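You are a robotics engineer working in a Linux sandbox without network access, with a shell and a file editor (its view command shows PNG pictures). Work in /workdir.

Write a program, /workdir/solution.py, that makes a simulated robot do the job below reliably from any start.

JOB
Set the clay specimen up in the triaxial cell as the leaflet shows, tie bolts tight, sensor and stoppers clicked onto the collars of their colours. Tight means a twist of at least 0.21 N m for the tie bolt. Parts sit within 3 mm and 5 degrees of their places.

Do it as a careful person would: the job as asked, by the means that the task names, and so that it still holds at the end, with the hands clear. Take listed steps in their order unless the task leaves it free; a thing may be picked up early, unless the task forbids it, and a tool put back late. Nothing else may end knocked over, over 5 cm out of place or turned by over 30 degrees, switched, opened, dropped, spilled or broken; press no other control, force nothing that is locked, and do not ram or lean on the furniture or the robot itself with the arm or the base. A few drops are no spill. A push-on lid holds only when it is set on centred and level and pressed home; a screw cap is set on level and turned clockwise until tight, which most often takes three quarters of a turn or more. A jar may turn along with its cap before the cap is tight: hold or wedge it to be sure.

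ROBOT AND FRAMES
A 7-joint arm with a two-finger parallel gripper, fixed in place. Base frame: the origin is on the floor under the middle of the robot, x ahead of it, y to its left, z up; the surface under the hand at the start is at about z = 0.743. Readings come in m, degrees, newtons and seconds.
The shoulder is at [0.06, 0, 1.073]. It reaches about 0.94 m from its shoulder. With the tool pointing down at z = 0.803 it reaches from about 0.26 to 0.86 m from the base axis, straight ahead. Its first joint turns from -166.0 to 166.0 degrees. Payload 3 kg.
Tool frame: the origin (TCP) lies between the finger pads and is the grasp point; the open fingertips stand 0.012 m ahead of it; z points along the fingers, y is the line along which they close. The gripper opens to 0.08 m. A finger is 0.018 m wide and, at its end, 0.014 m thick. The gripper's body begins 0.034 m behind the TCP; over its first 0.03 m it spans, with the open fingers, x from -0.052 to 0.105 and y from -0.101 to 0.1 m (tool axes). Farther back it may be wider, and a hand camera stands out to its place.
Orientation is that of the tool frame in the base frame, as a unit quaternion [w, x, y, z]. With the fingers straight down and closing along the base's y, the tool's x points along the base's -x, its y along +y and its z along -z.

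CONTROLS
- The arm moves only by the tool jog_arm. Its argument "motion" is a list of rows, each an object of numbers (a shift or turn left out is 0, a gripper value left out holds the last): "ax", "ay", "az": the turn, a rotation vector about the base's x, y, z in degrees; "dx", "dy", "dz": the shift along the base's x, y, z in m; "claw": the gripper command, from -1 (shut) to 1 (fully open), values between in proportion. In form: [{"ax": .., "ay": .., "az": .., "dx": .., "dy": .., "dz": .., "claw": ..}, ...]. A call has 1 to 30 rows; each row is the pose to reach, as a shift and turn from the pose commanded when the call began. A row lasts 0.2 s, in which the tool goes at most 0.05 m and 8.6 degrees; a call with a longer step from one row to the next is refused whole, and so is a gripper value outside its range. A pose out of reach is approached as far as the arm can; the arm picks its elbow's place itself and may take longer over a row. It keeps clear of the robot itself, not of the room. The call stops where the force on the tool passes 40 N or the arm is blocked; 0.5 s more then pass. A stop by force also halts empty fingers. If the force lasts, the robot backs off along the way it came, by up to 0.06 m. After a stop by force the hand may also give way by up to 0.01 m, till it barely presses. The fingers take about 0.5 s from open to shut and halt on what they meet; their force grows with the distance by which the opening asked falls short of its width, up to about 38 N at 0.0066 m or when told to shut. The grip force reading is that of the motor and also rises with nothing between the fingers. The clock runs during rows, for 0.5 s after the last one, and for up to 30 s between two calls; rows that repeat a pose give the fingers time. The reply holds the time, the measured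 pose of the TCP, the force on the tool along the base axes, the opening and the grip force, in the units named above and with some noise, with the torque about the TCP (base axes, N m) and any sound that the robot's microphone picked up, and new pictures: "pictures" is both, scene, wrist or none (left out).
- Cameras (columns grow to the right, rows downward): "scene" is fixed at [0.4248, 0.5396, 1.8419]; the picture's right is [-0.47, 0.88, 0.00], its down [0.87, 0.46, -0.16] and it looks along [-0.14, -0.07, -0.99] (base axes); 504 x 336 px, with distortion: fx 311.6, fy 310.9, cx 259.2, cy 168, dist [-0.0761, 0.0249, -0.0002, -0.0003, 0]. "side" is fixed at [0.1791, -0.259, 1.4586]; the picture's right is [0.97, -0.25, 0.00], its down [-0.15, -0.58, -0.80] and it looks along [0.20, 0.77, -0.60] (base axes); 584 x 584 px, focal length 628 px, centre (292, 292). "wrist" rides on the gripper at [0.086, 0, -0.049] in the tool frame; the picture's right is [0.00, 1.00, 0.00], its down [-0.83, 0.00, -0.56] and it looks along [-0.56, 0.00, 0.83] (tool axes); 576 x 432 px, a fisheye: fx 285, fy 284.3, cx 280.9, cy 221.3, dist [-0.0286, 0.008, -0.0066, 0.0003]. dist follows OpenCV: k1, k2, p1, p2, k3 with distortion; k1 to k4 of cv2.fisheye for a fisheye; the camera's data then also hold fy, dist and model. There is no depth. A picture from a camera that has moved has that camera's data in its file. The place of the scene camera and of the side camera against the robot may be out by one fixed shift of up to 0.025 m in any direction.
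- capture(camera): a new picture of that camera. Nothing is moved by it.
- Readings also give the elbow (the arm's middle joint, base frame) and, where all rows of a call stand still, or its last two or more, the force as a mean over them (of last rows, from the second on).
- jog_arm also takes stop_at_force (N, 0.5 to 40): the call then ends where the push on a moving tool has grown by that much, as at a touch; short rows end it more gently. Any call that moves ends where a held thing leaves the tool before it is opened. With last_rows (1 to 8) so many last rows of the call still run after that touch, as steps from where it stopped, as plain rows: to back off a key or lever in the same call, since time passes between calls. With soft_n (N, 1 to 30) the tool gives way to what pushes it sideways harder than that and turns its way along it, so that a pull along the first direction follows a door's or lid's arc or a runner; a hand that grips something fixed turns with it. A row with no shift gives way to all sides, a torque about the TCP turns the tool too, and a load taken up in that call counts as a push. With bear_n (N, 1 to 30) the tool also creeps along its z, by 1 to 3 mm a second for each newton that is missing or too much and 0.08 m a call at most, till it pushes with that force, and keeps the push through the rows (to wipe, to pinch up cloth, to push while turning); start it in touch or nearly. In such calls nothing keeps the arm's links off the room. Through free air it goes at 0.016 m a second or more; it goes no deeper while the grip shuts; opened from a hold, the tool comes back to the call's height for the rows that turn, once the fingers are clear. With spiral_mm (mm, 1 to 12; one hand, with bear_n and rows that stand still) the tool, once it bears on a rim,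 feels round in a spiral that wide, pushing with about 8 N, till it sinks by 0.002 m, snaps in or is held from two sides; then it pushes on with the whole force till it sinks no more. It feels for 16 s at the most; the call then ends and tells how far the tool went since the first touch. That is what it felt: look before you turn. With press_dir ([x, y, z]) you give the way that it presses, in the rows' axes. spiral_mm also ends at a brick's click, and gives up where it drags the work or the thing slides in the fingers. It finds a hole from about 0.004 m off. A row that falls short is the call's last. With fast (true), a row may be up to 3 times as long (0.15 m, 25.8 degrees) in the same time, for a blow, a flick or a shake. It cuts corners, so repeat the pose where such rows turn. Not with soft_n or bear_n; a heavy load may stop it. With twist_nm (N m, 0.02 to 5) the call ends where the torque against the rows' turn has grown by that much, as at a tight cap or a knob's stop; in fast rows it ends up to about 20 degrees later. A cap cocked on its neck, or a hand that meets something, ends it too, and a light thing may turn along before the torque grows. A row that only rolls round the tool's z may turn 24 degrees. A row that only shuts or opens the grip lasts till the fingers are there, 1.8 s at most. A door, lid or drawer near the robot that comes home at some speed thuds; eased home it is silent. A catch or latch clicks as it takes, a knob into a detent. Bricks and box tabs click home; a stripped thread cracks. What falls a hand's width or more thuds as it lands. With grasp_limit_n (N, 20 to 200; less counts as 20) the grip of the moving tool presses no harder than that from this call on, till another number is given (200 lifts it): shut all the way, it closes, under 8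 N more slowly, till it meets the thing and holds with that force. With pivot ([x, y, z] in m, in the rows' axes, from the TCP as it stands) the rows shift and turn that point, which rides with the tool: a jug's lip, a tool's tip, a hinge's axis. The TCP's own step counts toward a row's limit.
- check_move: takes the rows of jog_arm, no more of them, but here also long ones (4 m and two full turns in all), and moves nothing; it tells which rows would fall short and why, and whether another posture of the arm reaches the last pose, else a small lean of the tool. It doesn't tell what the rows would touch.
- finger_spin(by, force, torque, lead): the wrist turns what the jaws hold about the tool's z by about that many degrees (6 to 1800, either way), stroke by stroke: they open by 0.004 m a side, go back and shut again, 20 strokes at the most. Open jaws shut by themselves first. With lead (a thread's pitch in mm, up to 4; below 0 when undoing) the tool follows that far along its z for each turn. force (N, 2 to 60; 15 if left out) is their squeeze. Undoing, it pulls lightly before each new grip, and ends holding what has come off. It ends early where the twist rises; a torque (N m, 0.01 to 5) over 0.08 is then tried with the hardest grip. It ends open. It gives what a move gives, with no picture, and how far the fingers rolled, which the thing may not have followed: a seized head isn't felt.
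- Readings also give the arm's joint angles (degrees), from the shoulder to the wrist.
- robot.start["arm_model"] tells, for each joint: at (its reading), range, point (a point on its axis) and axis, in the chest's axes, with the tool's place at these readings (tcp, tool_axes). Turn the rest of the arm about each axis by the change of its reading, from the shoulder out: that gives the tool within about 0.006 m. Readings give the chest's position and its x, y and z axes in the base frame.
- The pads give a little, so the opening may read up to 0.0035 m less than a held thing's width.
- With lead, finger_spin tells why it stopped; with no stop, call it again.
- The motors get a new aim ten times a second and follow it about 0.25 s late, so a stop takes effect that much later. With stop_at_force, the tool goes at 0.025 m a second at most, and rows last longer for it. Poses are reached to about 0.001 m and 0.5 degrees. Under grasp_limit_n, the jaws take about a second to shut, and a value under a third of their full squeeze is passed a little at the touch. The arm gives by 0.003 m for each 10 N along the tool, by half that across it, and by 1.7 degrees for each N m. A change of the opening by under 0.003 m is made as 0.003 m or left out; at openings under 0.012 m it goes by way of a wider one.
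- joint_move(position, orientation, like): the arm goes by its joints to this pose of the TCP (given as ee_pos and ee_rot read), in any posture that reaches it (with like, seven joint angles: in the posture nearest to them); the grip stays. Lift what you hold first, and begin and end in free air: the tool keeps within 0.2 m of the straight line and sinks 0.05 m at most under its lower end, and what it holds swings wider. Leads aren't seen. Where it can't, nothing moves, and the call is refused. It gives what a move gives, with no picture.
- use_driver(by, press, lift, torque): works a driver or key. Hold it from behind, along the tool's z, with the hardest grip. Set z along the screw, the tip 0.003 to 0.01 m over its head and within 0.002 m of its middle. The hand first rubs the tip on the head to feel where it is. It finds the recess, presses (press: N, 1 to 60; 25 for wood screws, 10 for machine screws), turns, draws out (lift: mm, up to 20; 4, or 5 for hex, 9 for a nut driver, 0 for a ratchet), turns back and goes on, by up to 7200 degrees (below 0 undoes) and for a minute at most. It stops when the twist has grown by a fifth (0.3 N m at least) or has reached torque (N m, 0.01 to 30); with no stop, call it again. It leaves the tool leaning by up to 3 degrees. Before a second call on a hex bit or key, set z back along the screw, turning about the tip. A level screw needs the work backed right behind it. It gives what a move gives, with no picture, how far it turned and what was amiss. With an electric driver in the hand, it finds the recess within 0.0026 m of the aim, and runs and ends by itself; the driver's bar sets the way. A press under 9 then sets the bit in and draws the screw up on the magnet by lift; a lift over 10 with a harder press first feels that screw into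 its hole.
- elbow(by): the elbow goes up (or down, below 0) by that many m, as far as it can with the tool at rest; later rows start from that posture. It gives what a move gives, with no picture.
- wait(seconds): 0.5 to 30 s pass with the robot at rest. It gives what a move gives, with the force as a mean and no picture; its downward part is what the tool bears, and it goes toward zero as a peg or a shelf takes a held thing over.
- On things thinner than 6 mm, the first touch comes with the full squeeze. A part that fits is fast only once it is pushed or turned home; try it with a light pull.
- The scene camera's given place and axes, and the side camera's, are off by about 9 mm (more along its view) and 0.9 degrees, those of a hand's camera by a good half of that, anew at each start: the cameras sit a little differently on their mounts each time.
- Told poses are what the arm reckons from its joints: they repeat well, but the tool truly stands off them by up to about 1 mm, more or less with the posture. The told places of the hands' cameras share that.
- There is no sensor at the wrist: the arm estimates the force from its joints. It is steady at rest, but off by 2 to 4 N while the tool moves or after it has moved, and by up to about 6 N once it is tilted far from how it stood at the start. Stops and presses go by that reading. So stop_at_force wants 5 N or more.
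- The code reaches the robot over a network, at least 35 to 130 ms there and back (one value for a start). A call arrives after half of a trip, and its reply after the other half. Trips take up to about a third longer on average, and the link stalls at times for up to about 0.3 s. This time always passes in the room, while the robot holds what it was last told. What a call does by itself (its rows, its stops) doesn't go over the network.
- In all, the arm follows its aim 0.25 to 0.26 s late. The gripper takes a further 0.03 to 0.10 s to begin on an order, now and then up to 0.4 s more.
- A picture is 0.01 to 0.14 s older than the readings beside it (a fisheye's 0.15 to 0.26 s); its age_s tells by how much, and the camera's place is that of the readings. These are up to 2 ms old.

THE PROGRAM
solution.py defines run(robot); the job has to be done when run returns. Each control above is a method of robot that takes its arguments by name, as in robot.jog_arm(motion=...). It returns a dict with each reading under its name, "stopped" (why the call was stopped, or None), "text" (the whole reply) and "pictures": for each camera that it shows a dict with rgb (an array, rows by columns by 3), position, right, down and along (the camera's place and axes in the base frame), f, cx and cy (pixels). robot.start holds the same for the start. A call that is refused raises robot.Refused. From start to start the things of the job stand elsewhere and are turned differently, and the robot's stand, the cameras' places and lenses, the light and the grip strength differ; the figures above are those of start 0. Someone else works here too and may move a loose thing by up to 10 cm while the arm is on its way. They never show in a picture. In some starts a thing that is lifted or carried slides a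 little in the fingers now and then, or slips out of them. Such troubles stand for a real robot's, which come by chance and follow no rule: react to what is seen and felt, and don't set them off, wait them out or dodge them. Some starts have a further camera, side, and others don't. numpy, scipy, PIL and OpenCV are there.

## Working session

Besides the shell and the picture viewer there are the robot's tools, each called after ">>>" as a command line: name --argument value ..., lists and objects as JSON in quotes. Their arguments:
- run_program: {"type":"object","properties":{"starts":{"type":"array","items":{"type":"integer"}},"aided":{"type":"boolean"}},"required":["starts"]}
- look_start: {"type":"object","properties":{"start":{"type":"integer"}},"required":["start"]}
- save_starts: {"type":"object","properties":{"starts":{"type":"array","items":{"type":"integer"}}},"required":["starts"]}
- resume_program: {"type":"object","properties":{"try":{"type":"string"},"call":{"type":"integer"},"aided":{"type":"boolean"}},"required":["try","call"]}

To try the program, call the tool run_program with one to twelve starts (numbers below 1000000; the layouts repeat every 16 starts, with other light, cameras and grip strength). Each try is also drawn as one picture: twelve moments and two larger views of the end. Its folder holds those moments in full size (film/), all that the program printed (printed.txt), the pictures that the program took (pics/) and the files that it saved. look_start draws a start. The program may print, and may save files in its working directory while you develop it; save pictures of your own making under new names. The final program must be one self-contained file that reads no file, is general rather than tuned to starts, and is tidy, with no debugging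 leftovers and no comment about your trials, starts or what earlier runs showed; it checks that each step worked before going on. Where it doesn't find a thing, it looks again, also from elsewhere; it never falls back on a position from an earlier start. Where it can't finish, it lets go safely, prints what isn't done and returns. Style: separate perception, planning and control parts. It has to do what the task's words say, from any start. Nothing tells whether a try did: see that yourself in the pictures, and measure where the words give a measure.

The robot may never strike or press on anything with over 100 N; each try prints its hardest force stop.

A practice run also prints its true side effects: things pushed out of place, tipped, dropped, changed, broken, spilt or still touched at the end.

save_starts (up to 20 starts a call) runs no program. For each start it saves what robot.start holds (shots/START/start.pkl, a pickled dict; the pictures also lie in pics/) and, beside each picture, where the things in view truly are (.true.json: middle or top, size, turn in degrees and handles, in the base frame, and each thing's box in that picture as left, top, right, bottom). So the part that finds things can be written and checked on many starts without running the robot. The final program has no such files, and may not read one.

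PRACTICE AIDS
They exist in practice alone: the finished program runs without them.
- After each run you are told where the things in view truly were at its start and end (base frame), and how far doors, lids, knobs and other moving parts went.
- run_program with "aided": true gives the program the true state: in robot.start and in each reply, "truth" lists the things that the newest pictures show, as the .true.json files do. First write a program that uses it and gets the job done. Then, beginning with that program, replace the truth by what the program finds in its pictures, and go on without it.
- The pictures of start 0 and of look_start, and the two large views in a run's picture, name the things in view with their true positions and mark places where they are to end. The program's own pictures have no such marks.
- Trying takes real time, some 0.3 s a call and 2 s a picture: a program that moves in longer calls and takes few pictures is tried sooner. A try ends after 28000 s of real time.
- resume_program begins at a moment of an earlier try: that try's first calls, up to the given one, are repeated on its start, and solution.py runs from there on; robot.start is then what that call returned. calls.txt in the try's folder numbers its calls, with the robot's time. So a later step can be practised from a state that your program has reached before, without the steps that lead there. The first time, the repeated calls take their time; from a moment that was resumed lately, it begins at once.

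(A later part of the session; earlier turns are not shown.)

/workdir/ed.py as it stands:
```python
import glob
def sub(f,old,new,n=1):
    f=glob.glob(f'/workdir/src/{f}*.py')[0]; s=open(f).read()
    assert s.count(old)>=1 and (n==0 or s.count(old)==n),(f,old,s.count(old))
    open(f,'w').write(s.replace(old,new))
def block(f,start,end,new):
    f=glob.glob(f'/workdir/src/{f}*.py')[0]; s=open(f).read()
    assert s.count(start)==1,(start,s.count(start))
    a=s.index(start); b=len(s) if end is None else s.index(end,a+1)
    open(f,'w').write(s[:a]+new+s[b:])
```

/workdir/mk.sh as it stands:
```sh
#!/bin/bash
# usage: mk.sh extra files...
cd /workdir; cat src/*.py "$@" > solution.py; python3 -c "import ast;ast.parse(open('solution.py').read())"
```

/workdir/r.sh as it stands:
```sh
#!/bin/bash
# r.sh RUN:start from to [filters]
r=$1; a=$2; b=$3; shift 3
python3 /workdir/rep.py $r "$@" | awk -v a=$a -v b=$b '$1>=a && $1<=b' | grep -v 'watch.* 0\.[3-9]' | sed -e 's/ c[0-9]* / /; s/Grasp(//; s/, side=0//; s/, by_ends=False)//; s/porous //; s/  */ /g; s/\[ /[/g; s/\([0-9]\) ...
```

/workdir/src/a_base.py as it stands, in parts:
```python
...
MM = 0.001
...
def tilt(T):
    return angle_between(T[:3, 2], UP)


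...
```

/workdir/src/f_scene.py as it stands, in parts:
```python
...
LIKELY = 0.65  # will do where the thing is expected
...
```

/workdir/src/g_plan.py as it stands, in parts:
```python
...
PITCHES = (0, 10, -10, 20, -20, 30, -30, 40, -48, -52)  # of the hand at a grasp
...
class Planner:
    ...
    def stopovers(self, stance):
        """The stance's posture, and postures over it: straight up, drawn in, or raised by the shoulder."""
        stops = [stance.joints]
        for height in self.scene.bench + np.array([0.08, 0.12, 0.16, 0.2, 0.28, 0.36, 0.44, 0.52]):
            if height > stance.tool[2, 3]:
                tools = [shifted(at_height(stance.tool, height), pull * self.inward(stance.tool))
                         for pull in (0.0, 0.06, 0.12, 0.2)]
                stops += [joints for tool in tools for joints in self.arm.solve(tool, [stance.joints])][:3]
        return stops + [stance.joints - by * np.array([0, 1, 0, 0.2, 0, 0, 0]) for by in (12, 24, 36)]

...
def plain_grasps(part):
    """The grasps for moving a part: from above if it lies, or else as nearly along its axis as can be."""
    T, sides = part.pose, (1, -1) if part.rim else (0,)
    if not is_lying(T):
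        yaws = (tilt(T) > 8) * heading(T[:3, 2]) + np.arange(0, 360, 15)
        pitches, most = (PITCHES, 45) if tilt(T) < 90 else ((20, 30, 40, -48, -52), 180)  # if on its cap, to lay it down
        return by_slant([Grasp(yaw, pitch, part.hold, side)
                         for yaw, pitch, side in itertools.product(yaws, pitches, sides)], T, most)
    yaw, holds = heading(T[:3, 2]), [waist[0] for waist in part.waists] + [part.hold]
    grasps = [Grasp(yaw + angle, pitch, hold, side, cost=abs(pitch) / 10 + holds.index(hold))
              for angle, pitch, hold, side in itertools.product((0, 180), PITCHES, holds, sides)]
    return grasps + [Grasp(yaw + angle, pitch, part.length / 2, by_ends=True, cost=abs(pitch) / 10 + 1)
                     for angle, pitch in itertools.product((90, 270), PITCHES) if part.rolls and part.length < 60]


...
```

```bash
cd /workdir && cat src/f_scene.py; cat rec.py
```

```text
ROUGH_BENCH = 0.743  # as the task gives it
REACH = 0.98
SPREAD = 0.7  # how far from the base the parts are looked for
# Match scores, as multiples of the score at which a thing counts as seen:
LIKELY = 0.65  # will do where the thing is expected
CLEAR = 1.55  # needs no look elsewhere
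PLAIN = 2.0  # cannot be bettered
LOW_LIFT = 15 * MM


def bulk(part):
    """The part's coloured or thickest solid, as a shape of its own."""
    body = copy.copy(next((solid for solid in part.shape.solids if solid.colour), part.shape.solids[-1]))
    body.edges = "bts"
    return Shape(body)


def flipped(part, T):
    return T @ pose(part.length * MM * UP, turn(y=180))


def rests(part, lying):
    """The poses in which a part can rest over a place."""
    if lying:
        (body,), foot = bulk(part).solids, part.shape.solids[0]
        lean = np.degrees(np.arctan2(body.radius - foot.radius, body.bottom)) if body.bottom > 0.05 else 0.0
        return [pose(body.radius * UP, turn(z=yaw) @ turn(y=90 - lean)) @ pose(-(body.bottom + body.top) / 2 * UP)
                for yaw in range(0, 180 if part.reversible else 360, 20 if part.length < 60 else 5)]
    on_its_cap = [flipped(part, np.eye(4))] * (part.rolls and not part.reversible)
    return [pose(rotation=turn(z=yaw)) for yaw in (range(0, 120, 8) if part.shape is HEAD else [0])] + on_its_cap


def held_point(part, T):
    return apply(T, part.hold * MM * UP)


def is_by_ends(grip):
    """Whether the fingers close along the part's axis. A grip is its pose in the tool's frame."""
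    return abs(grip[1, 2]) > 0.7


def hold_of(part, grip):
    """Where along its axis the fingers have a part, and how wide it is between them."""
    holds = [(part.length / 2, part.length)] if is_by_ends(grip) else [(part.hold, part.width), *part.waists]
    return MM * np.array(min(holds, key=lambda hold: np.linalg.norm(apply(grip, hold[0] * MM * UP))))


def span(part, grip):
    """How far apart the pads are when they touch a part: farther if it lies askew between them."""
    skew = np.arcsin(abs(grip[1, 2]) * (not is_by_ends(grip)))
    return (hold_of(part, grip)[1] + 18 * MM * np.sin(skew)) / np.cos(skew)


def fills(part, grip, gap):
    """Whether shut fingers that have halted at this gap can have the part between them."""
    return max(hold_of(part, grip)[1] - 5 * MM, 1.2 * MM) < gap < span(part, grip) + 4 * MM


def squared_up(part, grip):
    """The grip after the flat pads have centred the part between them."""
    axis, point = grip[:3, 2], apply(grip, hold_of(part, grip)[0] * UP)
    grip = turned_about(grip, point, aligning(axis, axis * ((0, 1, 0) if is_by_ends(grip) else (1, 0, 1))))
    return shifted(grip, (0, np.sign(point[1]) * part.rim * MM - point[1], 0))


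def find_grip(part, grip, views, down):
    """How a part sits in the fingers, from views in the tool's frame, in which `down` is given too.

    One camera hardly tells how far off the part is, so it is taken to slide downward unless it plainly went otherwise.
    """
    pads = pose(part.depth * MM * UP, aligning(UP, down * (1, 0, 1)))
    step = np.degrees(MM / part.shape.radius)
    swings = steps_about_zero(0 if part.shape is BALL or is_by_ends(grip) else min(25 * step, 40), step)
    spacing = MM + part.shape.radius / 100

    def evidence(T, shifts, seen_in):
        found, shown = map(sum, zip(*(edge_support(part.shape, T, shifts, view, (), spacing) for view in seen_in)))
        return found - 0.2 * shown, shown

    def fitted(T, sideways, swing):
        slack = (max(sideways / 3, 0.06), 0.3, 3, 2 if part.rim else 0.5, swing, 2)
        T = fit(part.shape, T, views, slack, (6, 4, 3, 2, 1.5, 1, 1), axes=pads)
        return T, *evidence(T, np.zeros((1, 3)), views)

    grip, merit, shown = fitted(grip, 0, 0.03)
    for sideways, seen_in, lead in ((0, views, 0.15), (9, views[-1:], 0.25)):
        shifts = MM * grid(steps_about_zero(sideways, 1), [0], np.arange(-5, 16)) @ pads[:3, :3].T
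        swung = [turned_about(grip, pads[:3, 3], turn(y=angle)) for angle in swings]
        table = np.array([evidence(T, shifts, seen_in)[0] for T in swung])
        row, column = np.unravel_index(table.argmax(), table.shape)
        other, other_merit, _ = fitted(shifted(swung[row], shifts[column]), sideways, 2)
        note("grip", part.name, None, float(merit[0]), float(other_merit[0]), shown, ((other[:3, 3] - grip[:3, 3]) / MM).round(1), angle_between(other[:3, 2], grip[:3, 2]))
        if other_merit > merit + lead * shown:
            grip, merit = other, other_merit
    return grip


class Scene:
    """What the pictures tell about the things on the bench."""

    def __init__(self, tool, wrist_picture):
        self.kinds = cell_parts()
        self.parts = [part for kind in self.kinds.values() for part in kind]
        self.base, self.holder = Thing("cell base", BASE), Thing("parts holder", HOLDER)
        self.leaflet = Thing("leaflet", LEAFLET)
        self.things = [self.base, self.leaflet, self.holder] + self.parts
        self.held = self.grip = None  # the part in the fingers, and its pose in the tool's frame
        self.glances = []  # the latest views of the held part in the tool's frame, each after the tool's pose
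        self.bench = ROUGH_BENCH
        self.spots = []  # where things have stood, so that the bench surely goes on there
        self.hunches = {}  # the outcome of the latest search for each thing, as (score, pose)
        self.told_mounts = [inverse(tool) @ View(wrist_picture).told]
        self.correction = np.eye(4)

    # ---- what is known

    @property
    def lost(self):
        """The things whose place is not known, the plainest first."""
        lost = [thing for thing in self.things if thing.pose is None and thing is not self.held]
        return sorted(lost, key=lambda thing: (thing in self.parts, thing.shape is not HEAD, -thing.sure))

    @property
    def floor(self):
        """The height under which the hand must not go: it stays over whatever is lost."""
        return self.bench + max([thing.shape.points[:, 2].max() for thing in self.lost], default=0.0)

    @property
    def told_mount(self):
        mounts = np.array(self.told_mounts)
        return pose(mounts[:, :3, 3].mean(0), Rotation.from_matrix(mounts[:, :3, :3]).mean().as_matrix())

    @property
    def mount(self):
        return self.told_mount @ self.correction

    def known(self, without=None):
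        return [(thing.shape, thing.pose) for thing in self.things if thing.pose is not None and thing is not without]

    def seats(self, part):
        return [self.base.pose @ pose(MM * np.array(part.seat), turn(z=angle)) for angle in part.turns]

    def nests(self, part):
        """The empty places for a part in the holder."""
        nests = [self.holder.pose @ pose(MM * np.array(place)) for place in HOLDER_PLACES.get(part.shape, ())]
        return [nest for nest in nests if all(distance(nest, T) > 10 * MM for _, T in self.known())]

    @contextlib.contextmanager
    def supposing(self, poses):
        """Lets things stand elsewhere while a plan is weighed."""
        real = {thing: thing.pose for thing in poses}
        try:
            for thing in poses:
                thing.pose = poses[thing]
            yield
        finally:
            for thing in poses:
                thing.pose = real[thing]

    def before(self, part):
        return self.parts[:self.parts.index(part)]

    def on_top_of(self, part):
        """The parts on the cell that are in the way to this one's seat, the uppermost last."""
        tower = self.before(self.kinds["plugs"][0])
        later = [] if part.shape is BOLT else tower[self.parts.index(part) + 1:]
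        return [other for other in later if other.carrier is self.base]

    def at_turn_of(self, part):
        """Supposes that all the parts before this one sit on their seats."""
        return self.supposing({other: self.seats(other)[0] for other in self.before(part)})

    def lift(self, part, carrier):
        """How far a part has to go straight up to come free."""
        if carrier is self.base:
            return part.rise * MM
        return 0.048 if carrier is self.holder and part.shape is BOLT else LOW_LIFT

    def gaps(self, points):
        return np.min([shape.gap_to(apply(inverse(T), points)) for shape, T in self.known()], axis=0)

    def worktop(self):
        """Two corners of a rectangle that surely lies on the bench, in the cell base's frame."""
        spots = apply(inverse(self.base.pose), self.spots)
        return spots.min(0), spots.max(0)

    def brink(self, points):
        """How near points come to that rectangle's front or sides: 0 well within it, 1 on its edge."""
        (low, high), (x, y, _) = self.worktop(), apply(inverse(self.base.pose), points).T
        return np.maximum(1 - np.min([y - low[1], x - low[0], high[0] - x], axis=0) / 0.06, 0.0)

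    def move(self, thing, T):
        """Gives a thing a new pose, and takes along what it carries."""
        old = thing.last_seen if thing.pose is None else thing.pose
        for part in self.parts:
            if part.carrier is thing:
                part.pose = T @ inverse(old) @ part.pose
        thing.pose = T

    def lose(self, thing):
        thing.last_seen, thing.pose, thing.carrier = thing.pose, None, None
        if thing in self.parts:
            thing.seated = False

    def take(self, part, view, gap):
        """Notes that the fingers have shut on a part, which may have shifted it on its support."""
        grip = inverse(view.tool) @ part.pose
        grip = squared_up(part, grip) if gap < hold_of(part, grip)[1] + 4 * MM else grip
        foot = pose(grip[:3, 3], aligning(UP, -view.tool[2, :3] * (1, 0, 1)))
        shift, lean = (0.06, 2) if part.shape is BOLT and part.carrier else (3, 0.03)
        self.held, self.glances = part, []
        self.lose(part)
        self.grip = fit(part.shape, grip, [view.carried_to(np.eye(4), self.known())],
                        (shift, 0.3, 0.06, 0.03, lean, 2), (4, 3, 2, 1.5, 1, 1), axes=foot)
        note("in hand", part.name, view.tool @ self.grip, -1.0, view.tool @ grip)

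    def release(self, T, carrier=None):
        self.held.pose, self.held.carrier = T, carrier
        self.held = self.grip = None

    def view(self, picture, tool, gap):
        view = View(picture)
        self.told_mounts.append(inverse(tool) @ view.told)
        view.pose = view.told @ self.correction
        view.tool = view.told @ inverse(self.told_mount)
        view.cover = [(Shape(*fingers(gap), *PALM), view.tool)]
        return view

    # ---- searching

    def calibrate(self, views):
        """Finds the base, the bench's height and how the camera sits; tells whether they fit."""
        base = self.base.pose
        if base is None:
            _, base = best_of(find_base(view, self.bench) for view in views[:2])
        correction, base = calibrate(views, base, self.correction, self.told_mount, self.base.pose is None)
        note("cal", "cell base", base, match_score(BASE, base, views))
        if match_score(BASE, base, views) < self.base.sure or abs(base[2, 3] - ROUGH_BENCH) > 0.03:
            return False
        for thing in self.things:
            if thing.pose is not None:
                thing.pose = raised(thing.pose, base[2, 3] - self.bench)
        self.correction, self.base.pose, self.bench = correction, base, base[2, 3]
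        return True

    def places(self, centre, radius):
        """Free places round a centre, on the bench or on the boards that lie on it."""
        places = np.r_[centre[:2], self.bench] + square_of_shifts(radius, 4 * MM)
        local = apply(inverse(self.base.pose), places)
        places = places[(np.linalg.norm(places[:, :2] - centre[:2], axis=1) < radius)
                        & (np.linalg.norm(places[:, :2], axis=1) < REACH) & (np.abs(local[:, 1]) < 0.36)]
        places[self.gaps(places + 6 * MM * UP) < 0, 2] += 10.5 * MM
        return places[self.gaps(places + 6 * MM * UP) > 3 * MM]

    def search(self, thing, views, radius, need=1.0):
        """Looks for a lost thing within the radius of where it was last seen."""
        if thing in self.parts:
            score, T, carrier = self.find_part(thing, views, radius)
        else:
            score, T, carrier = *find_moved(thing.shape, thing.last_seen, views), None
        note("search", thing.name, T, score, carrier and carrier.name)
        self.hunches[thing] = score, T
        if score > need * thing.sure:
            self.move(thing, T)
            thing.carrier = carrier
            self.spots.append(T[:3, 3])

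    def find_part(self, part, views, radius):
        """The best match for a part, as (score, pose, carrier). A less usual rest has to match better."""
        centre, reach = apply(part.last_seen, part.shape.middle), radius + part.shape.radius
        best = best_of([(*NO_MATCH, None)]
                       + [(*self.measure_near(part, T, views), carrier) for T, carrier in self.haunts(part)])
        for look in (self.likeliest, self.tumbled):
            score, T = look(part, views, centre, reach) if best[0] < PLAIN * part.sure else NO_MATCH
            if score > 1.07 * best[0]:
                best = score, T, None
        return best

    def haunts(self, part):
        """The nests and the seat into which a part may have fallen, as (pose, carrier)."""
        haunts = [(nest, self.holder) for nest in self.nests(part)]
        if part.seat and all(other.seated for other in self.before(part)):
            haunts += [(seat, self.base) for seat in self.seats(part)[:1] if flat_distance(seat, part.last_seen) < 0.1]
        return haunts

    def likeliest(self, part, views, centre, radius):
        """The best match for a part that stands or lies flat within a circle, as (score, pose)."""
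        places, best = self.places(centre, radius), NO_MATCH
        mostly_lies = part in self.kinds["plugs"]
        may_lie = part.rolls and (part.shape is not WALL or radius < SPREAD)  # it is too faint to tell from afar
        for lying in (mostly_lies, not mostly_lies)[:1 + may_lie]:
            if best[0] < CLEAR * part.sure:
                best = best_of([best] + candidates(part.shape, rests(part, lying), places, views, self.known()))
        note("likeliest", part.name, best[1], best[0])
        return best

    def tumbled(self, part, views, centre, radius):
        """The best match for a part that has come to rest in any way, on or against other things."""
        if part.shape in (WALL, BALL):  # too faint to tell from what they would lie on
            return NO_MATCH
        body, square = bulk(part), square_of_shifts(radius, 4 * MM)
        flat = square[np.linalg.norm(square, axis=1) < radius] + np.r_[centre[:2], self.bench]
        middles = np.vstack([flat + height * MM * UP for height in np.arange(2, part.length + 70, 4)])
        gaps = np.minimum(self.gaps(middles), middles[:, 2] - self.bench)
        thickness = min(np.ptp(body.points, axis=0))
        middles = middles[(gaps > thickness / 2 - 2 * MM) & (gaps < body.radius + 2 * MM)]
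        found = [(score, flipped(part, T) if part.reversible and tilt(T) > 90 else T)
                 for score, T in find_tumbled(part.shape, body, middles, views, self.known())
                 if self.gaps(apply(T, part.shape.points)).min() > -3 * MM]
        note("tumbled", part.name, None, [round(f[0], 2) for f in found], len(middles))
        return best_of(found)

    def find_furnishings(self, views):
        """Finds the leaflet, and the holder with the parts in it."""
        if self.leaflet.pose is None:
            score, T = find_leaflet(views, self.base.pose)
            self.leaflet.pose = T if score > self.leaflet.sure else None
        if self.holder.pose is None and self.holder.last_seen is None:
            places = self.places(self.base.pose[:3, 3], SPREAD)
            score, T = find_holder(places[places[:, 2] < self.bench + MM], views, self.known())
            if score > self.holder.sure:
                self.holder.pose = T
                self.spots.append(T[:3, 3])
                self.read_holder(views)

    def read_holder(self, views):
        parts = [part for part in self.parts if part.shape in HOLDER_PLACES]
        for part in parts:
            part.pose, part.carrier = self.nests(part)[0], self.holder
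        for part in parts:
            near = best_views(views, part.pose[:3, 3], 4) or views
            if part.shape is not BALL and not self.confirm(part, near, near):
                self.lose(part)

    def guess(self, views):
        """Notes for each lost part where on the whole bench a closer look is most worth while."""
        parts = self.lost
        for part in parts:
            score, T = best_of([self.likeliest(part, views, self.base.pose[:3, 3], SPREAD),
                                self.hunches.pop(part, NO_MATCH)])
            part.pose = T if score > LIKELY * part.sure else None
        for part in parts:
            if part.pose is not None:
                self.lose(part)

    def read_collars(self, views):
        """Gives each stopper and the sensor the collar of its colour as its seat."""
        ring = np.array([9.5 * direction(angle) for angle in range(0, 360, 30)])

        def likeness(part, collar):
            points = apply(self.base.pose, MM * (ring + (*collar, 30.3)))
            return sum(sample(view.colours[part.shape.solids[1].colour], view.project(points)).mean()
                       for view in best_views(views, points[0], 4))

        plugs = self.kinds["plugs"]
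        for part, collar in zip(plugs, max(itertools.permutations(COLLARS),
                                           key=lambda order: sum(map(likeness, plugs, order)))):
            part.seat = (*collar, 31.5)

    # ---- close looks

    def missing(self, view):
        """The things that the view would show plainly at their places, but does not."""
        gone = []
        for thing in [self.base] if self.held else self.things:
            if thing.pose is None or thing.carrier is self.base or thing.shape is BALL:
                continue
            others = self.known(thing)
            near = view.pixel_size(thing.pose[:3, 3]) < 1.6 * MM
            if near and share_shown(thing.shape, thing.pose, view, others) > 0.6:
                score, _ = best_match(thing.shape, [thing.pose], square_of_shifts(3 * MM, 0.75 * MM), [view], others)
                note("watch", thing.name, None, score)
                if score < 0.4 * thing.sure:
                    gone.append(thing)
        return gone

    def confirm(self, part, views, proofs, reach=6 * MM):
        """Measures a part anew near where it is taken to be, and tells whether the proofs show it there."""
        others = self.known(part)
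        _, T = best_match(part.shape, [part.pose], square_of_shifts(reach, MM), views, others)
        upright = (20, 20, 1 if part.shape is BALL else 0.1, FIXED, FIXED, 10)
        T = fit(part.shape, T, views, LEANING if part.shape is BOLT and part.carrier else upright, hidden_by=others)
        score = match_score(part.shape, T, proofs, others)
        note("confirm", part.name, T, score)
        if score > LIKELY * part.sure:
            part.pose = T
        return score > LIKELY * part.sure

    def measure_near(self, part, near, views):
        """The best match for a part that is a few millimetres off a pose in any way, as (score, pose)."""
        others, side = self.known(part), steps_about_zero(6 * MM, 1.2 * MM)
        if part.shape is BALL:  # it rests in the dimple and hides it, or it has rolled off
            shifts = square_of_shifts(1.5 * MM, 0.5 * MM)
            score = match_scores(BALL, near, shifts, views, others).max()
            return score * (score > match_scores(DIMPLE, near, shifts, views).max()), near
        results = []
        for heights, favour in ((np.arange(-1, 2), 1.0), (np.arange(2.5, part.lip + 4, 1.5), 0.9)):
            _, T = best_match(part.shape, [near], grid(side, side, MM * heights), views, others)
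            T = fit(part.shape, T, views, ANY_WAY, (2, 1.5, 1, 1), others, pose(held_point(part, T)))
            sunk = T[2, 3] < near[2, 3] - 3 * MM  # then it is the support that matches
            results.append((0.0 if sunk else favour * match_score(part.shape, T, views, others), T))
        return best_of(results)

    def follow_base(self, views, least_shift=0.0):
        """Measures the base anew, in case it has been nudged."""
        others = self.known(self.base)
        T = fit(BASE, self.base.pose, views, reaches=(5, 3, 2, 1.5, 1, 1), hidden_by=others)
        note("base", "cell base", T, match_score(BASE, T, views, others), self.base.pose)
        if match_score(BASE, T, views, others) > self.base.sure and distance(T, self.base.pose) > least_shift:
            self.move(self.base, T)

    def check_seat(self, part, views):
        """Measures a part that was left on its seat, and notes whether it sits there."""
        if sum(share_shown(part.shape, part.pose, view, self.known(part)) for view in views) < 0.5:
            part.seated = True  # covered by other parts
            return
        score, T = self.measure_near(part, part.pose, views)
        shift, twist = held_point(part, T) - held_point(part, part.pose), turn_vector(T[:3, :3] @ part.pose[:3, :3].T)
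        note("seat", part.name, T, score, (shift / MM).round(1), np.linalg.norm(twist))
        aside, need = (2.1 * MM, 1.3) if part in self.kinds["stack"] else (4 * MM, LIKELY)  # the others' seats centre them
        part.seated = bool(np.hypot(*shift[:2]) < aside and abs(shift[2]) < 2.3 * MM and np.linalg.norm(twist) < 3.5)
        if score < need * part.sure:
            self.lose(part)
        elif not part.seated:
            part.pose = T

    def gauge_bolt(self, bolt, view):
        """How far a tie bolt has gone into its thread."""
        others, seat = self.known(bolt), self.seats(bolt)[0]
        _, T = best_match(BOLT, [seat], grid([0.0], [0.0], np.arange(-10, 6, 0.5) * MM), [view], others)
        T = fit(BOLT, T, [view], (0.1, 0.1, 5, FIXED, FIXED, FIXED), hidden_by=others)
        note("gauge", bolt.name, T, match_score(BOLT, T, [view], others), seat)
        bolt.pose = at_height(seat, T[2, 3])
        return seat[2, 3] - T[2, 3]

    def measure_grip(self, view):
        """Measures how the held part sits in the fingers, by this view and the last ones from near by."""
        self.glances = [glance for glance in self.glances[-2:] if distance(glance[0], view.tool) < 0.06]
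        self.glances.append((view.tool, view.carried_to(np.eye(4), self.known())))
        before = self.grip
        self.grip = find_grip(self.held, self.grip, [glance[1] for glance in self.glances], -view.tool[2, :3])
        note("in hand", self.held.name, view.tool @ self.grip, match_score(self.held.shape, self.grip, [self.glances[-1][1]]), view.tool @ before)
        view.cover.append((self.held.shape, view.tool @ self.grip))




# ---- development recorder ----
import pickle as _pk, time as _tm, traceback as _tb
class _Rec:
    def __init__(s,robot):
        s._r=robot; s.Refused=robot.Refused; s.start=robot.start; s._f=open('log.pkl','wb'); s._n=0; s._w('start',{},robot.start)
    def _w(s,name,kw,r):
        if isinstance(r,dict):
            r=dict(r)
            if r.get('pictures'):
                r['pictures']={c:dict(p,rgb=cv2.imencode('.png',p['rgb'],[cv2.IMWRITE_PNG_COMPRESSION,1])[1]) for c,p in r['pictures'].items()}
        _pk.dump((name,kw,r),s._f); s._f.flush()
    def __getattr__(s,name):
        f=getattr(s._r,name)
        def call(**kw):
            try: r=f(**kw)
            except s.Refused as e:
                s._w(name,kw,str(e)); raise
            s._w(name,kw,r); return r
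        return call
_R=[None]
def note(kind,name,T,*rest):
    _R[0]._w('note',{},(kind,name,T,tuple(str(x) if isinstance(x,Grasp) else x for x in rest),_tm.process_time()))
_run=run
def run(robot):
    t=_tm.time(); c=_tm.process_time()
    _R[0]=_Rec(robot)
    try: _run(_R[0])
    except Exception as e:
        open('crash.txt','w').write(_tb.format_exc()); print('CRASH',repr(e)[:150],_tb.extract_tb(e.__traceback__)[-1].name)
    finally: print('real',round(_tm.time()-t),'cpu',round(_tm.process_time()-c))
def _dump(j):
    S=j.scene; l=lambda T:None if T is None else np.asarray(T).tolist()
    return dict(things={t.name:(l(t.pose),getattr(t.carrier,'name',None),l(getattr(t,'seat',None)),l(t.last_seen),getattr(t,'seated',False)) for t in S.things},mount=l(S.told_mount),C=l(S.correction),held=S.held and S.held.name,grip=l(S.grip),
      spots=l(S.spots),torques=list(j.torques.values()),bench=float(S.bench))
def _restore(j,st):
    S=j.scene; N={t.name:t for t in S.things}; a=lambda T:None if T is None else np.array(T)
    for n,(T,c,seat,*more) in st['things'].items():
        N[n].pose=a(T); N[n].carrier=N.get(c)
        if more: N[n].last_seen=a(more[0])
        if isinstance(N[n],Part):
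            if more: N[n].seated=more[1]
            if N[n].seat is None: N[n].seat=seat
    S.told_mounts=[a(st['mount'])]*50; S.correction=a(st['C']); S.held=N.get(st['held']); S.grip=a(st['grip'])
    S.spots=[np.r_[x[:2],0.74] for x in st.get('spots',[])]+([S.holder.pose[:3,3]] if S.holder.pose is not None else []); S.bench=st.get('bench') or S.base.pose[2,3]
    j.torques=dict(zip(j.torques,st.get('torques',[0,0,0])))
    return N
if 'STATE' in globals():
    _init=Job.__init__
    def _i(s,robot):
        if not robot.start.get('pictures'): robot.start['pictures']=robot.capture(camera='wrist')['pictures']
        _init(s,robot); _restore(s,STATE)
    Job.__init__=_i
```

```bash
cd /workdir && cp -r src old/v7 && python3 - <<'E'
from ed import *
sub('f_','''        aside, need = (2.1 * MM, 1.3) if part in self.kinds["stack"] else (4 * MM, LIKELY)  # the others' seats centre them
''','''        loose = part in self.kinds["stack"]  # the others' seats centre them
        aside, need = (2.1 * MM, 1.3) if loose else (4 * MM, LIKELY)
''')
sub('g_','''        pitches, most = (PITCHES, 45) if tilt(T) < 90 else ((20, 30, 40, -48, -52), 180)  # if on its cap, to lay it down
''','''        on_its_cap = tilt(T) > 90  # then it is taken aslant, to be laid down
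        pitches, most = ((20, 30, 40, -48, -52), 180) if on_its_cap else (PITCHES, 45)
''')
sub('g_','[0.08, 0.12, 0.16, 0.2, 0.28, 0.36, 0.44, 0.52]','[0.08, 0.12, 0.16, 0.2, 0.28, 0.34, 0.39, 0.44, 0.52]')
E
./mk.sh rec.py && python3 /tmp/lint.py; time python3 plansim.py 'range(16)' 2>&1 | tail -20
```

```text
undefined STATE 2428
0 31s parked ['sensor'] z95/120 y-167/-189 n5 | z97/119 y-121/-126 n7 | z132/160 y-193/-222 n8
1 36s parked ['wall', 'stopper'] z88/120 y-199/-221 n5 | z94/120 y-157/-211 n4 | z77/104 y-118/-130 n3
2 36s parked ['stopper', 'sensor'] z132/199 y-168/-188 n8 | z94/120 y-190/-235 n10 | z86/104 y-176/-219 n4
3 28s parked [] z97/120 y-146/-176 n3 | z88/111 y-162/-192 n4 | z94/119 y-135/-193 n3
4 33s parked [] z111/159 y-144/-164 n5 | z95/119 y-143/-200 n3 | z184/200 y-167/-177 n7
5 29s parked ['sensor', 'stopper'] z97/120 y-158/-180 n13 | z176/280 y-193/-233 n6 | z92/119 y-120/-142 n4
6 32s parked ['stopper'] z91/120 y-144/-182 n5 | z95/119 y-167/-205 n3 | z83/104 y-165/-196 n3
7 19s parked [] z92/120 y-139/-203 n3 | z90/111 y-150/-175 n6 | z77/104 y-143/-176 n6
8 26s parked [] z94/120 y-148/-166 n4 | z97/119 y-139/-161 n6 | z79/104 y-108/-109 n2
9 45s parked ['wall', 'sensor', 'stopper'] z90/120 y-152/-161 n6 | z97/119 y-125/-134 n6 | z77/104 y-120/-134 n3
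10 33s parked ['stopper', 'sensor', 'stopper'] z92/120 y-122/-138 n5 | z97/120 y-124/-132 n7 | z182/280 y-143/-164 n7
11 32s parked ['sensor'] z92/120 y-140/-158 n3 | z97/119 y-121/-127 n7 | z85/104 y-131/-148 n4
12 46s parked ['stopper', 'stopper'] z155/225 y-38/-115 n6 | z122/159 y-32/-175 n6 | z210/279 y-150/-166 n7
13 36s parked ['stopper', 'sensor'] z89/120 y-122/-148 n4 | z98/120 y-110/-119 n7 | z95/119 y-91/-108 n3
14 22s parked [] z88/120 y-176/-203 n10 | z92/119 y-94/-119 n11 | z85/104 y-149/-176 n4
15 19s parked [] z94/120 y-138/-159 n4 | z79/111 y-168/-185 n2 | z94/119 y-127/-174 n3
real	8m30.544s
user	8m30.617s
sys	0m0.040s
```

>>> run_program --starts '[60,61,62,63,64,65,66,67]' --aided true

```text
start 60: the program ran to its end; ended at 557 s after 228 calls; force stops 0; side effects: none; picture: runs/028_start60/film.png
truly, at the start (base frame, m): porous disc middle [0.367, 0.345, 0.771], turned 78.0 degrees; clay specimen middle [-0.1, 0.535, 0.784], turned -118.0 degrees; porous disc middle [0.441, 0.33, 0.771], turned 78.0 degrees; top platen middle [0.038, 0.712, 0.754], turned -117.0 degrees; cell wall middle [0.016, 0.57, 0.811], turned 64.0 degrees; cell head middle [-0.153, 0.701, 0.767], turned 85.0 degrees; loading piston middle [0.304, 0.493, 0.79], turned -42.0 degrees; steel ball middle [0.509, 0.316, 0.778], turned 78.0 degrees; tie bolt middle [0.405, 0.404, 0.844], turned 78.0 degrees; tie bolt middle [0.464, 0.392, 0.844], turned 78.0 degrees; tie bolt middle [0.522, 0.38, 0.844], turned 78.0 degrees; blue stopper middle [0.26, 0.428, 0.757], turned -75.0 degrees; pressure sensor middle [0.43, 0.572, 0.757], turned 171.0 degrees; red stopper middle [0.061, 0.438, 0.757], turned 116.0 degrees; cell base middle [0.181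, 0.542, 0.769], turned -32.0 degrees
truly, at the end (base frame, m): porous disc middle [0.193, 0.56, 0.794], turned -138.0 degrees; clay specimen middle [-0.1, 0.535, 0.784], turned -118.0 degrees; porous disc middle [0.441, 0.33, 0.771], turned 78.0 degrees; top platen middle [0.038, 0.712, 0.754], turned -117.0 degrees; cell wall middle [-0.025, 0.498, 0.811], turned 64.0 degrees; cell head middle [-0.153, 0.701, 0.767], turned 85.0 degrees; loading piston middle [0.304, 0.493, 0.79], turned -42.0 degrees; steel ball middle [0.509, 0.316, 0.778], turned 78.0 degrees; tie bolt middle [0.405, 0.404, 0.844], turned 78.0 degrees; tie bolt middle [0.464, 0.392, 0.844], turned 78.0 degrees; tie bolt middle [0.522, 0.38, 0.844], turned 78.0 degrees; blue stopper middle [0.26, 0.428, 0.757], turned -75.0 degrees; pressure sensor middle [0.43, 0.572, 0.757], turned 171.0 degrees; red stopper middle [0.061, 0.438, 0.757], turned 116.0 degrees; cell base middle [0.181, 0.542, 0.769], turned -32.0 degrees
Setback while trying to set the clay specimen in: the cell wall had left its place.
Setback while trying to set the clay specimen in: the red stopper had left its place.
Setback while trying to set the clay specimen in: the red stopper had left its place.
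Setback while trying to set the clay specimen in: the red stopper had left its place.
Setback while trying to set the clay specimen in: the red stopper had left its place.
Setback while trying to set the clay specimen in: the red stopper had left its place.
Setback while trying to set the clay specimen in: the red stopper had left its place.
Setback while trying to set the clay specimen in: the red stopper had left its place.
Gave up: 8 tries to set the clay specimen in failed.
Not done: set the clay specimen in; set the upper porous disc in; set the top platen in; set the cell wall in; set the cell head in; set the tie bolt 1 in; set the tie bolt 2 in; set the tie bolt 3 in; tighten tie bolt 1 to 0.1 N m; tighten tie bolt 2 to 0.1 N m; tighten tie bolt 3 to 0.1 N m; tighten tie bolt 1 to 0.25 N m; tighten tie bolt 2 to 0.25 N m; tighten tie bolt 3 to 0.25 N m; tighten tie bolt 1 to 0.38 N m; tighten tie bolt 2 to 0.38 N m; tighten tie bolt 3 to 0.38 N m; set the loading piston in; set the steel ball in; set the blue stopper in; set the pressure sensor in; set the red stopper in.
real 775 cpu 186

start 61: the program ran to its end; ended at 1973 s after 751 calls; force stops 0; side effects: none; picture: runs/028_start61/film.png
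truly, at the start (base frame, m): porous disc middle [0.721, 0.114, 0.772], turned -11.0 degrees; clay specimen middle [0.403, 0.477, 0.784], turned -63.0 degrees; porous disc middle [0.707, 0.04, 0.772], turned -11.0 degrees; top platen middle [0.402, 0.568, 0.754], turned -79.0 degrees; cell wall middle [0.54, 0.507, 0.811], turned 36.0 degrees; cell head middle [0.52, 0.697, 0.767], turned -13.0 degrees; loading piston middle [0.691, 0.502, 0.791], turned -130.0 degrees; steel ball middle [0.695, -0.029, 0.779], turned -11.0 degrees; tie bolt middle [0.781, 0.078, 0.845], turned -11.0 degrees; tie bolt middle [0.77, 0.018, 0.845], turned -11.0 degrees; tie bolt middle [0.759, -0.04, 0.845], turned -11.0 degrees; blue stopper middle [0.577, 0.201, 0.757], turned -140.0 degrees; pressure sensor middle [0.533, 0.018, 0.757], turned -92.0 degrees; red stopper middle [0.571, -0.114, 0.757], turned 111.0 degrees; parts holder middle [0.733, 0.025, 0.769], turned -101.0 degrees
truly, at the end (base frame, m): porous disc middle [0.622, 0.317, 0.795], turned -130.0 degrees; clay specimen middle [0.62, 0.316, 0.836], turned -60.0 degrees; porous disc middle [0.62, 0.316, 0.877], turned -144.0 degrees; top platen middle [0.62, 0.317, 0.888], turned -152.0 degrees; cell wall middle [0.621, 0.316, 0.842], turned 58.0 degrees; cell head middle [0.615, 0.324, 0.924], turned 34.0 degrees; loading piston middle [0.621, 0.316, 0.94], turned 54.0 degrees; steel ball middle [0.621, 0.316, 0.991], turned 11.0 degrees; tie bolt middle [0.682, 0.32, 0.853], turned 57.0 degrees; tie bolt middle [0.586, 0.368, 0.853], turned -91.0 degrees; tie bolt middle [0.593, 0.261, 0.853], turned 11.0 degrees; blue stopper middle [0.515, 0.359, 0.798], turned 73.0 degrees; pressure sensor middle [0.519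, 0.31, 0.805], turned -118.0 degrees; red stopper middle [0.522, 0.26, 0.798], turned -101.0 degrees; cell base middle [0.599, 0.315, 0.769], turned -86.0 degrees
Setback while trying to set the lower porous disc in: the lower porous disc does not sit right.
The cell is set up.
real 2119 cpu 299

start 62: the simulator could not run this start; take another

start 63: the program ran to its end; ended at 1850 s after 706 calls; force stops 0; side effects: none; picture: runs/028_start63/film.png
truly, at the start (base frame, m): porous disc middle [0.534, 0.404, 0.755], turned 34.0 degrees; clay specimen middle [0.286, 0.407, 0.768], turned 177.0 degrees; porous disc middle [0.576, 0.342, 0.755], turned 34.0 degrees; top platen middle [0.225, 0.669, 0.738], turned -170.0 degrees; cell wall middle [0.301, 0.815, 0.795], turned -146.0 degrees; cell head middle [0.118, 0.768, 0.751], turned -57.0 degrees; loading piston middle [0.778, 0.286, 0.775], turned 81.0 degrees; steel ball middle [0.615, 0.284, 0.763], turned 34.0 degrees; tie bolt middle [0.602, 0.419, 0.828], turned 34.0 degrees; tie bolt middle [0.636, 0.369, 0.828], turned 34.0 degrees; tie bolt middle [0.669, 0.32, 0.828], turned 34.0 degrees; blue stopper middle [0.443, 0.303, 0.741], turned 14.0 degrees; pressure sensor middle [0.339, 0.355, 0.741], turned 81.0 degrees; red stopper middle [0.439, 0.211, 0.741], turned 159.0 degrees; parts holder middle [0.605, 0.349, 0.753], turned -56.0 degrees
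truly, at the end (base frame, m): porous disc middle [0.421, 0.548, 0.778], turned -130.0 degrees; clay specimen middle [0.422, 0.548, 0.819], turned -42.0 degrees; porous disc middle [0.422, 0.549, 0.861], turned 67.0 degrees; top platen middle [0.421, 0.548, 0.872], turned -108.0 degrees; cell wall middle [0.422, 0.548, 0.826], turned -36.0 degrees; cell head middle [0.422, 0.538, 0.908], turned -175.0 degrees; loading piston middle [0.422, 0.548, 0.924], turned 176.0 degrees; steel ball middle [0.422, 0.548, 0.975], turned -135.0 degrees; tie bolt middle [0.472, 0.583, 0.837], turned -93.0 degrees; tie bolt middle [0.365, 0.573, 0.837], turned -129.0 degrees; tie bolt middle [0.427, 0.486, 0.837], turned 122.0 degrees; blue stopper middle [0.309, 0.529, 0.781], turned -145.0 degrees; pressure sensor middle [0.338, 0.488, 0.788], turned -99.0 degrees; red stopper middle [0.367, 0.448, 0.781], turned -69.0 degrees; cell base middle [0.403, 0.535, 0.753], turned -55.0 degrees
Setback while trying to set the top platen in: the top platen had left its place.
The cell is set up.
real 1779 cpu 168

start 64: the program ran to its end; ended at 1895 s after 734 calls; force stops 0; side effects: none; picture: runs/028_start64/film.png
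truly, at the start (base frame, m): porous disc middle [0.556, 0.432, 0.768], turned 51.0 degrees; clay specimen middle [0.083, 0.642, 0.781], turned 117.0 degrees; porous disc middle [0.614, 0.384, 0.768], turned 51.0 degrees; top platen middle [0.005, 0.747, 0.751], turned 106.0 degrees; cell wall middle [0.208, 0.68, 0.808], turned -30.0 degrees; cell head middle [0.118, 0.816, 0.764], turned -39.0 degrees; loading piston middle [0.384, 0.214, 0.787], turned 72.0 degrees; steel ball middle [0.669, 0.34, 0.775], turned 51.0 degrees; tie bolt middle [0.617, 0.466, 0.841], turned 51.0 degrees; tie bolt middle [0.664, 0.428, 0.841], turned 51.0 degrees; tie bolt middle [0.71, 0.39, 0.841], turned 51.0 degrees; blue stopper middle [0.226, 0.442, 0.754], turned -19.0 degrees; pressure sensor middle [0.316, 0.36, 0.754], turned -45.0 degrees; red stopper middle [0.157, 0.548, 0.754], turned 16.0 degrees; parts holder middle [0.64, 0.399, 0.765], turned -39.0 degrees; cell base middle [0.35, 0.548, 0.766], turned -50.0 degrees
truly, at the end (base frame, m): porous disc middle [0.367, 0.561, 0.791], turned 86.0 degrees; clay specimen middle [0.367, 0.561, 0.832], turned -173.0 degrees; porous disc middle [0.366, 0.56, 0.873], turned -95.0 degrees; top platen middle [0.368, 0.561, 0.884], turned 146.0 degrees; cell wall middle [0.366, 0.561, 0.839], turned 103.0 degrees; cell head middle [0.373, 0.567, 0.921], turned -50.0 degrees; loading piston middle [0.366, 0.561, 0.937], turned 157.0 degrees; steel ball middle [0.366, 0.562, 0.988], turned 19.0 degrees; tie bolt middle [0.414, 0.601, 0.849], turned -173.0 degrees; tie bolt middle [0.308, 0.582, 0.85], turned -68.0 degrees; tie bolt middle [0.377, 0.5, 0.849], turned 78.0 degrees; blue stopper middle [0.256, 0.533, 0.794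], turned -126.0 degrees; pressure sensor middle [0.288, 0.495, 0.801], turned -84.0 degrees; red stopper middle [0.32, 0.457, 0.794], turned -64.0 degrees; cell base middle [0.35, 0.547, 0.766], turned -50.0 degrees
The cell is set up.
real 2137 cpu 347

start 65: the program ran to its end; ended at 1951 s after 717 calls; force stops 0; side effects: none; picture: runs/028_start65/film.png
truly, at the start (base frame, m): porous disc middle [0.746, -0.217, 0.757], turned -11.0 degrees; clay specimen middle [0.599, 0.224, 0.77], turned 172.0 degrees; porous disc middle [0.732, -0.29, 0.757], turned -11.0 degrees; top platen middle [0.844, 0.339, 0.74], turned -160.0 degrees; cell wall middle [0.784, 0.209, 0.797], turned 156.0 degrees; cell head middle [0.64, 0.355, 0.753], turned 91.0 degrees; loading piston middle [0.513, -0.183, 0.777], turned 55.0 degrees; steel ball middle [0.718, -0.359, 0.764], turned -11.0 degrees; tie bolt middle [0.805, -0.254, 0.83], turned -11.0 degrees; tie bolt middle [0.794, -0.313, 0.83], turned -11.0 degrees; tie bolt middle [0.782, -0.372, 0.83], turned -11.0 degrees; blue stopper middle [0.54, -0.006, 0.743], turned 63.0 degrees; pressure sensor middle [0.496, -0.266, 0.743], turned 0.0 degrees; red stopper middle [0.661, -0.172, 0.743], turned 151.0 degrees
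truly, at the end (base frame, m): porous disc middle [0.735, 0.023, 0.78], turned 23.0 degrees; clay specimen middle [0.734, 0.023, 0.821], turned 91.0 degrees; porous disc middle [0.735, 0.023, 0.862], turned -158.0 degrees; top platen middle [0.736, 0.022, 0.873], turned -18.0 degrees; cell wall middle [0.735, 0.023, 0.828], turned 118.0 degrees; cell head middle [0.729, 0.015, 0.91], turned 142.0 degrees; loading piston middle [0.735, 0.023, 0.926], turned 78.0 degrees; steel ball middle [0.735, 0.023, 0.977], turned -58.0 degrees; tie bolt middle [0.796, 0.015, 0.839], turned -167.0 degrees; tie bolt middle [0.711, 0.08, 0.839], turned 19.0 degrees; tie bolt middle [0.697, -0.027, 0.839], turned 11.0 degrees; blue stopper middle [0.64, 0.085, 0.783], turned 143.0 degrees; pressure sensor middle [0.633, 0.036, 0.79], turned -157.0 degrees; red stopper middle [0.627, -0.014, 0.783], turned -124.0 degrees; cell base middle [0.713, 0.025, 0.755], turned -97.0 degrees
The cell is set up.
real 1998 cpu 191

start 66: the program ran to its end; ended at 436 s after 161 calls; force stops 0; side effects: none; picture: runs/028_start66/film.png
truly, at the start (base frame, m): porous disc middle [0.672, 0.273, 0.756], turned 8.0 degrees; clay specimen middle [0.393, 0.783, 0.769], turned -135.0 degrees; porous disc middle [0.682, 0.199, 0.756], turned 8.0 degrees; top platen middle [0.375, 0.533, 0.739], turned -112.0 degrees; cell wall middle [0.46, 0.64, 0.796], turned -129.0 degrees; cell head middle [0.254, 0.734, 0.752], turned 23.0 degrees; loading piston middle [0.723, 0.062, 0.786], turned 116.0 degrees; steel ball middle [0.691, 0.129, 0.764], turned 8.0 degrees; tie bolt middle [0.74, 0.257, 0.829], turned 8.0 degrees; tie bolt middle [0.748, 0.197, 0.829],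 turned 8.0 degrees; tie bolt middle [0.756, 0.138, 0.829], turned 8.0 degrees; blue stopper middle [0.477, 0.31, 0.742], turned -85.0 degrees; pressure sensor middle [0.536, 0.346, 0.742], turned -151.0 degrees; red stopper middle [0.534, 0.188, 0.742], turned 43.0 degrees; parts holder middle [0.711, 0.193, 0.754], turned -82.0 degrees
truly, at the end (base frame, m): porous disc middle [0.579, 0.502, 0.779], turned 122.0 degrees; clay specimen middle [0.337, 0.802, 0.75], turned -129.0 degrees; porous disc middle [0.682, 0.199, 0.756], turned 8.0 degrees; top platen middle [0.375, 0.533, 0.739], turned -112.0 degrees; cell wall middle [0.53, 0.64, 0.796], turned -129.0 degrees; cell head middle [0.254, 0.734, 0.752], turned 23.0 degrees; loading piston middle [0.723, 0.062, 0.786], turned 116.0 degrees; steel ball middle [0.691, 0.129, 0.764], turned 8.0 degrees; tie bolt middle [0.74, 0.257, 0.829], turned 8.0 degrees; tie bolt middle [0.748, 0.197, 0.829], turned 8.0 degrees; tie bolt middle [0.756, 0.138, 0.829], turned 8.0 degrees; blue stopper middle [0.477, 0.31, 0.742], turned -85.0 degrees; pressure sensor middle [0.536, 0.346, 0.742], turned -151.0 degrees; red stopper middle [0.534, 0.188, 0.742], turned 43.0 degrees; cell base middle [0.56, 0.49, 0.754], turned -57.0 degrees
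Setback while trying to set the clay specimen in: the clay specimen slipped out of the fingers.
Setback while trying to set the clay specimen in: the hand has no room at the clay specimen.
Setback while trying to set the clay specimen in: the hand has no room at the clay specimen.
Setback while trying to set the clay specimen in: the hand has no room at the clay specimen.
Setback while trying to set the clay specimen in: the hand has no room at the clay specimen.
Setback while trying to set the clay specimen in: the hand has no room at the clay specimen.
Setback while trying to set the clay specimen in: the hand has no room at the clay specimen.
Setback while trying to set the clay specimen in: the hand has no room at the clay specimen.
Gave up: 8 tries to set the clay specimen in failed.
Not done: set the clay specimen in; set the upper porous disc in; set the top platen in; set the cell wall in; set the cell head in; set the tie bolt 1 in; set the tie bolt 2 in; set the tie bolt 3 in; tighten tie bolt 1 to 0.1 N m; tighten tie bolt 2 to 0.1 N m; tighten tie bolt 3 to 0.1 N m; tighten tie bolt 1 to 0.25 N m; tighten tie bolt 2 to 0.25 N m; tighten tie bolt 3 to 0.25 N m; tighten tie bolt 1 to 0.38 N m; tighten tie bolt 2 to 0.38 N m; tighten tie bolt 3 to 0.38 N m; set the loading piston in; set the steel ball in; set the blue stopper in; set the pressure sensor in; set the red stopper in.
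real 698 cpu 179

start 67: the program ran to its end; ended at 1796 s after 679 calls; force stops 0; side effects: none; picture: runs/028_start67/film.png
truly, at the start (base frame, m): porous disc middle [0.565, 0.464, 0.771], turned 40.0 degrees; clay specimen middle [0.274, 0.433, 0.783], turned 114.0 degrees; porous disc middle [0.613, 0.407, 0.771], turned 40.0 degrees; top platen middle [0.203, 0.649, 0.753], turned -148.0 degrees; cell wall middle [0.265, 0.731, 0.81], turned -135.0 degrees; cell head middle [0.114, 0.84, 0.766], turned -143.0 degrees; loading piston middle [0.428, 0.413, 0.79], turned 75.0 degrees; steel ball middle [0.658, 0.353, 0.778], turned 40.0 degrees; tie bolt middle [0.631, 0.487, 0.844], turned 40.0 degrees; tie bolt middle [0.67, 0.441, 0.844], turned 40.0 degrees; tie bolt middle [0.708, 0.395, 0.844], turned 40.0 degrees; blue stopper middle [0.455, 0.342, 0.756], turned 55.0 degrees; pressure sensor middle [0.362, 0.311, 0.756], turned 167.0 degrees; red stopper middle [0.481, 0.204, 0.756], turned 83.0 degrees; cell base middle [0.362, 0.569, 0.768], turned -47.0 degrees
truly, at the end (base frame, m): porous disc middle [0.378, 0.584, 0.794], turned -1.0 degrees; clay specimen middle [0.377, 0.584, 0.835], turned -127.0 degrees; porous disc middle [0.377, 0.584, 0.876], turned -105.0 degrees; top platen middle [0.376, 0.584, 0.887], turned 30.0 degrees; cell wall middle [0.377, 0.584, 0.841], turned 27.0 degrees; cell head middle [0.379, 0.574, 0.923], turned -167.0 degrees; loading piston middle [0.378, 0.584, 0.939], turned -2.0 degrees; steel ball middle [0.378, 0.584, 0.99], turned -143.0 degrees; tie bolt middle [0.422, 0.626, 0.852], turned 113.0 degrees; tie bolt middle [0.318, 0.601, 0.852], turned 54.0 degrees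; tie bolt middle [0.392, 0.523, 0.852], turned 116.0 degrees; blue stopper middle [0.269, 0.55, 0.797], turned -107.0 degrees; pressure sensor middle [0.303, 0.513, 0.804], turned -91.0 degrees; red stopper middle [0.337, 0.477, 0.797], turned -62.0 degrees; cell base middle [0.362, 0.569, 0.768], turned -47.0 degrees
The cell is set up.
real 1809 cpu 176
```

```bash
cd /workdir; cat e.sh; ./e.sh 28:60 60 130 search watch confirm setback pick step | cut -c1-170 | head -70
```

```text
#!/bin/bash
# e.sh RUN:start from to [kinds]: compact episode listing
r=$1; a=$2; b=$3; shift 3
W=400 /workdir/r.sh $r $a $b ${@:-search confirm pick gap setback seat watch} | grep -v 'STOP' | sed -E 's/, by_ends=False//; s/, shift=\(0, 0, 0\)//; s/, roll=0(.0)?//; s/, skew=0(.0)?//; s/np.float64//g; s/(yaw=\(?-?[0-9]+)\.[0-9]+/\1/; s/, cost=[0-9.]*\)?//; s/setback .* in the /SB /' | cut -c1-${W:-130}
63 t191 step set the lower disc in 
65 t199 pick lower disc yaw=(45), pitch=10, hold=3.2, co [50 22 -2 149 -1 -1 5]
68 t203 confirm lower disc err [-0.2 -0 -0.2] tilt 0.0/0 0.945
68 t203 watch tie bolt 1 0.214
68 t203 watch tie bolt 2 0.236
70 t210 confirm lower disc err [-0.4 -0.1 -0.3] tilt 0.0/0 0.881
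70 t210 watch blue stopper 0.227
94 t251 step set the clay specimen in 
97 t260 watch cell wall 0.0607
97 t260 watch red stopper 0.0612
97 t260 SB cell wall had left its place
97 t260 step check the cell 
105 t277 search red stopper err [0.8 -1.6 -0.4] tilt 90.0/90 0.645 None
105 t277 search cell wall err [0.3 -1.5 -0.3] tilt 0.0/0 0.467 None
109 t289 step set the clay specimen in 
111 t298 watch red stopper 0.13
111 t298 SB red stopper had left its place
111 t298 step check the cell 
120 t314 search red stopper err [0.7 -1.5 -0.4] tilt 90.0/90 0.638 None
124 t326 step set the clay specimen in 
127 t335 watch red stopper 0.127
127 t335 SB red stopper had left its place
127 t335 step check the cell 
```

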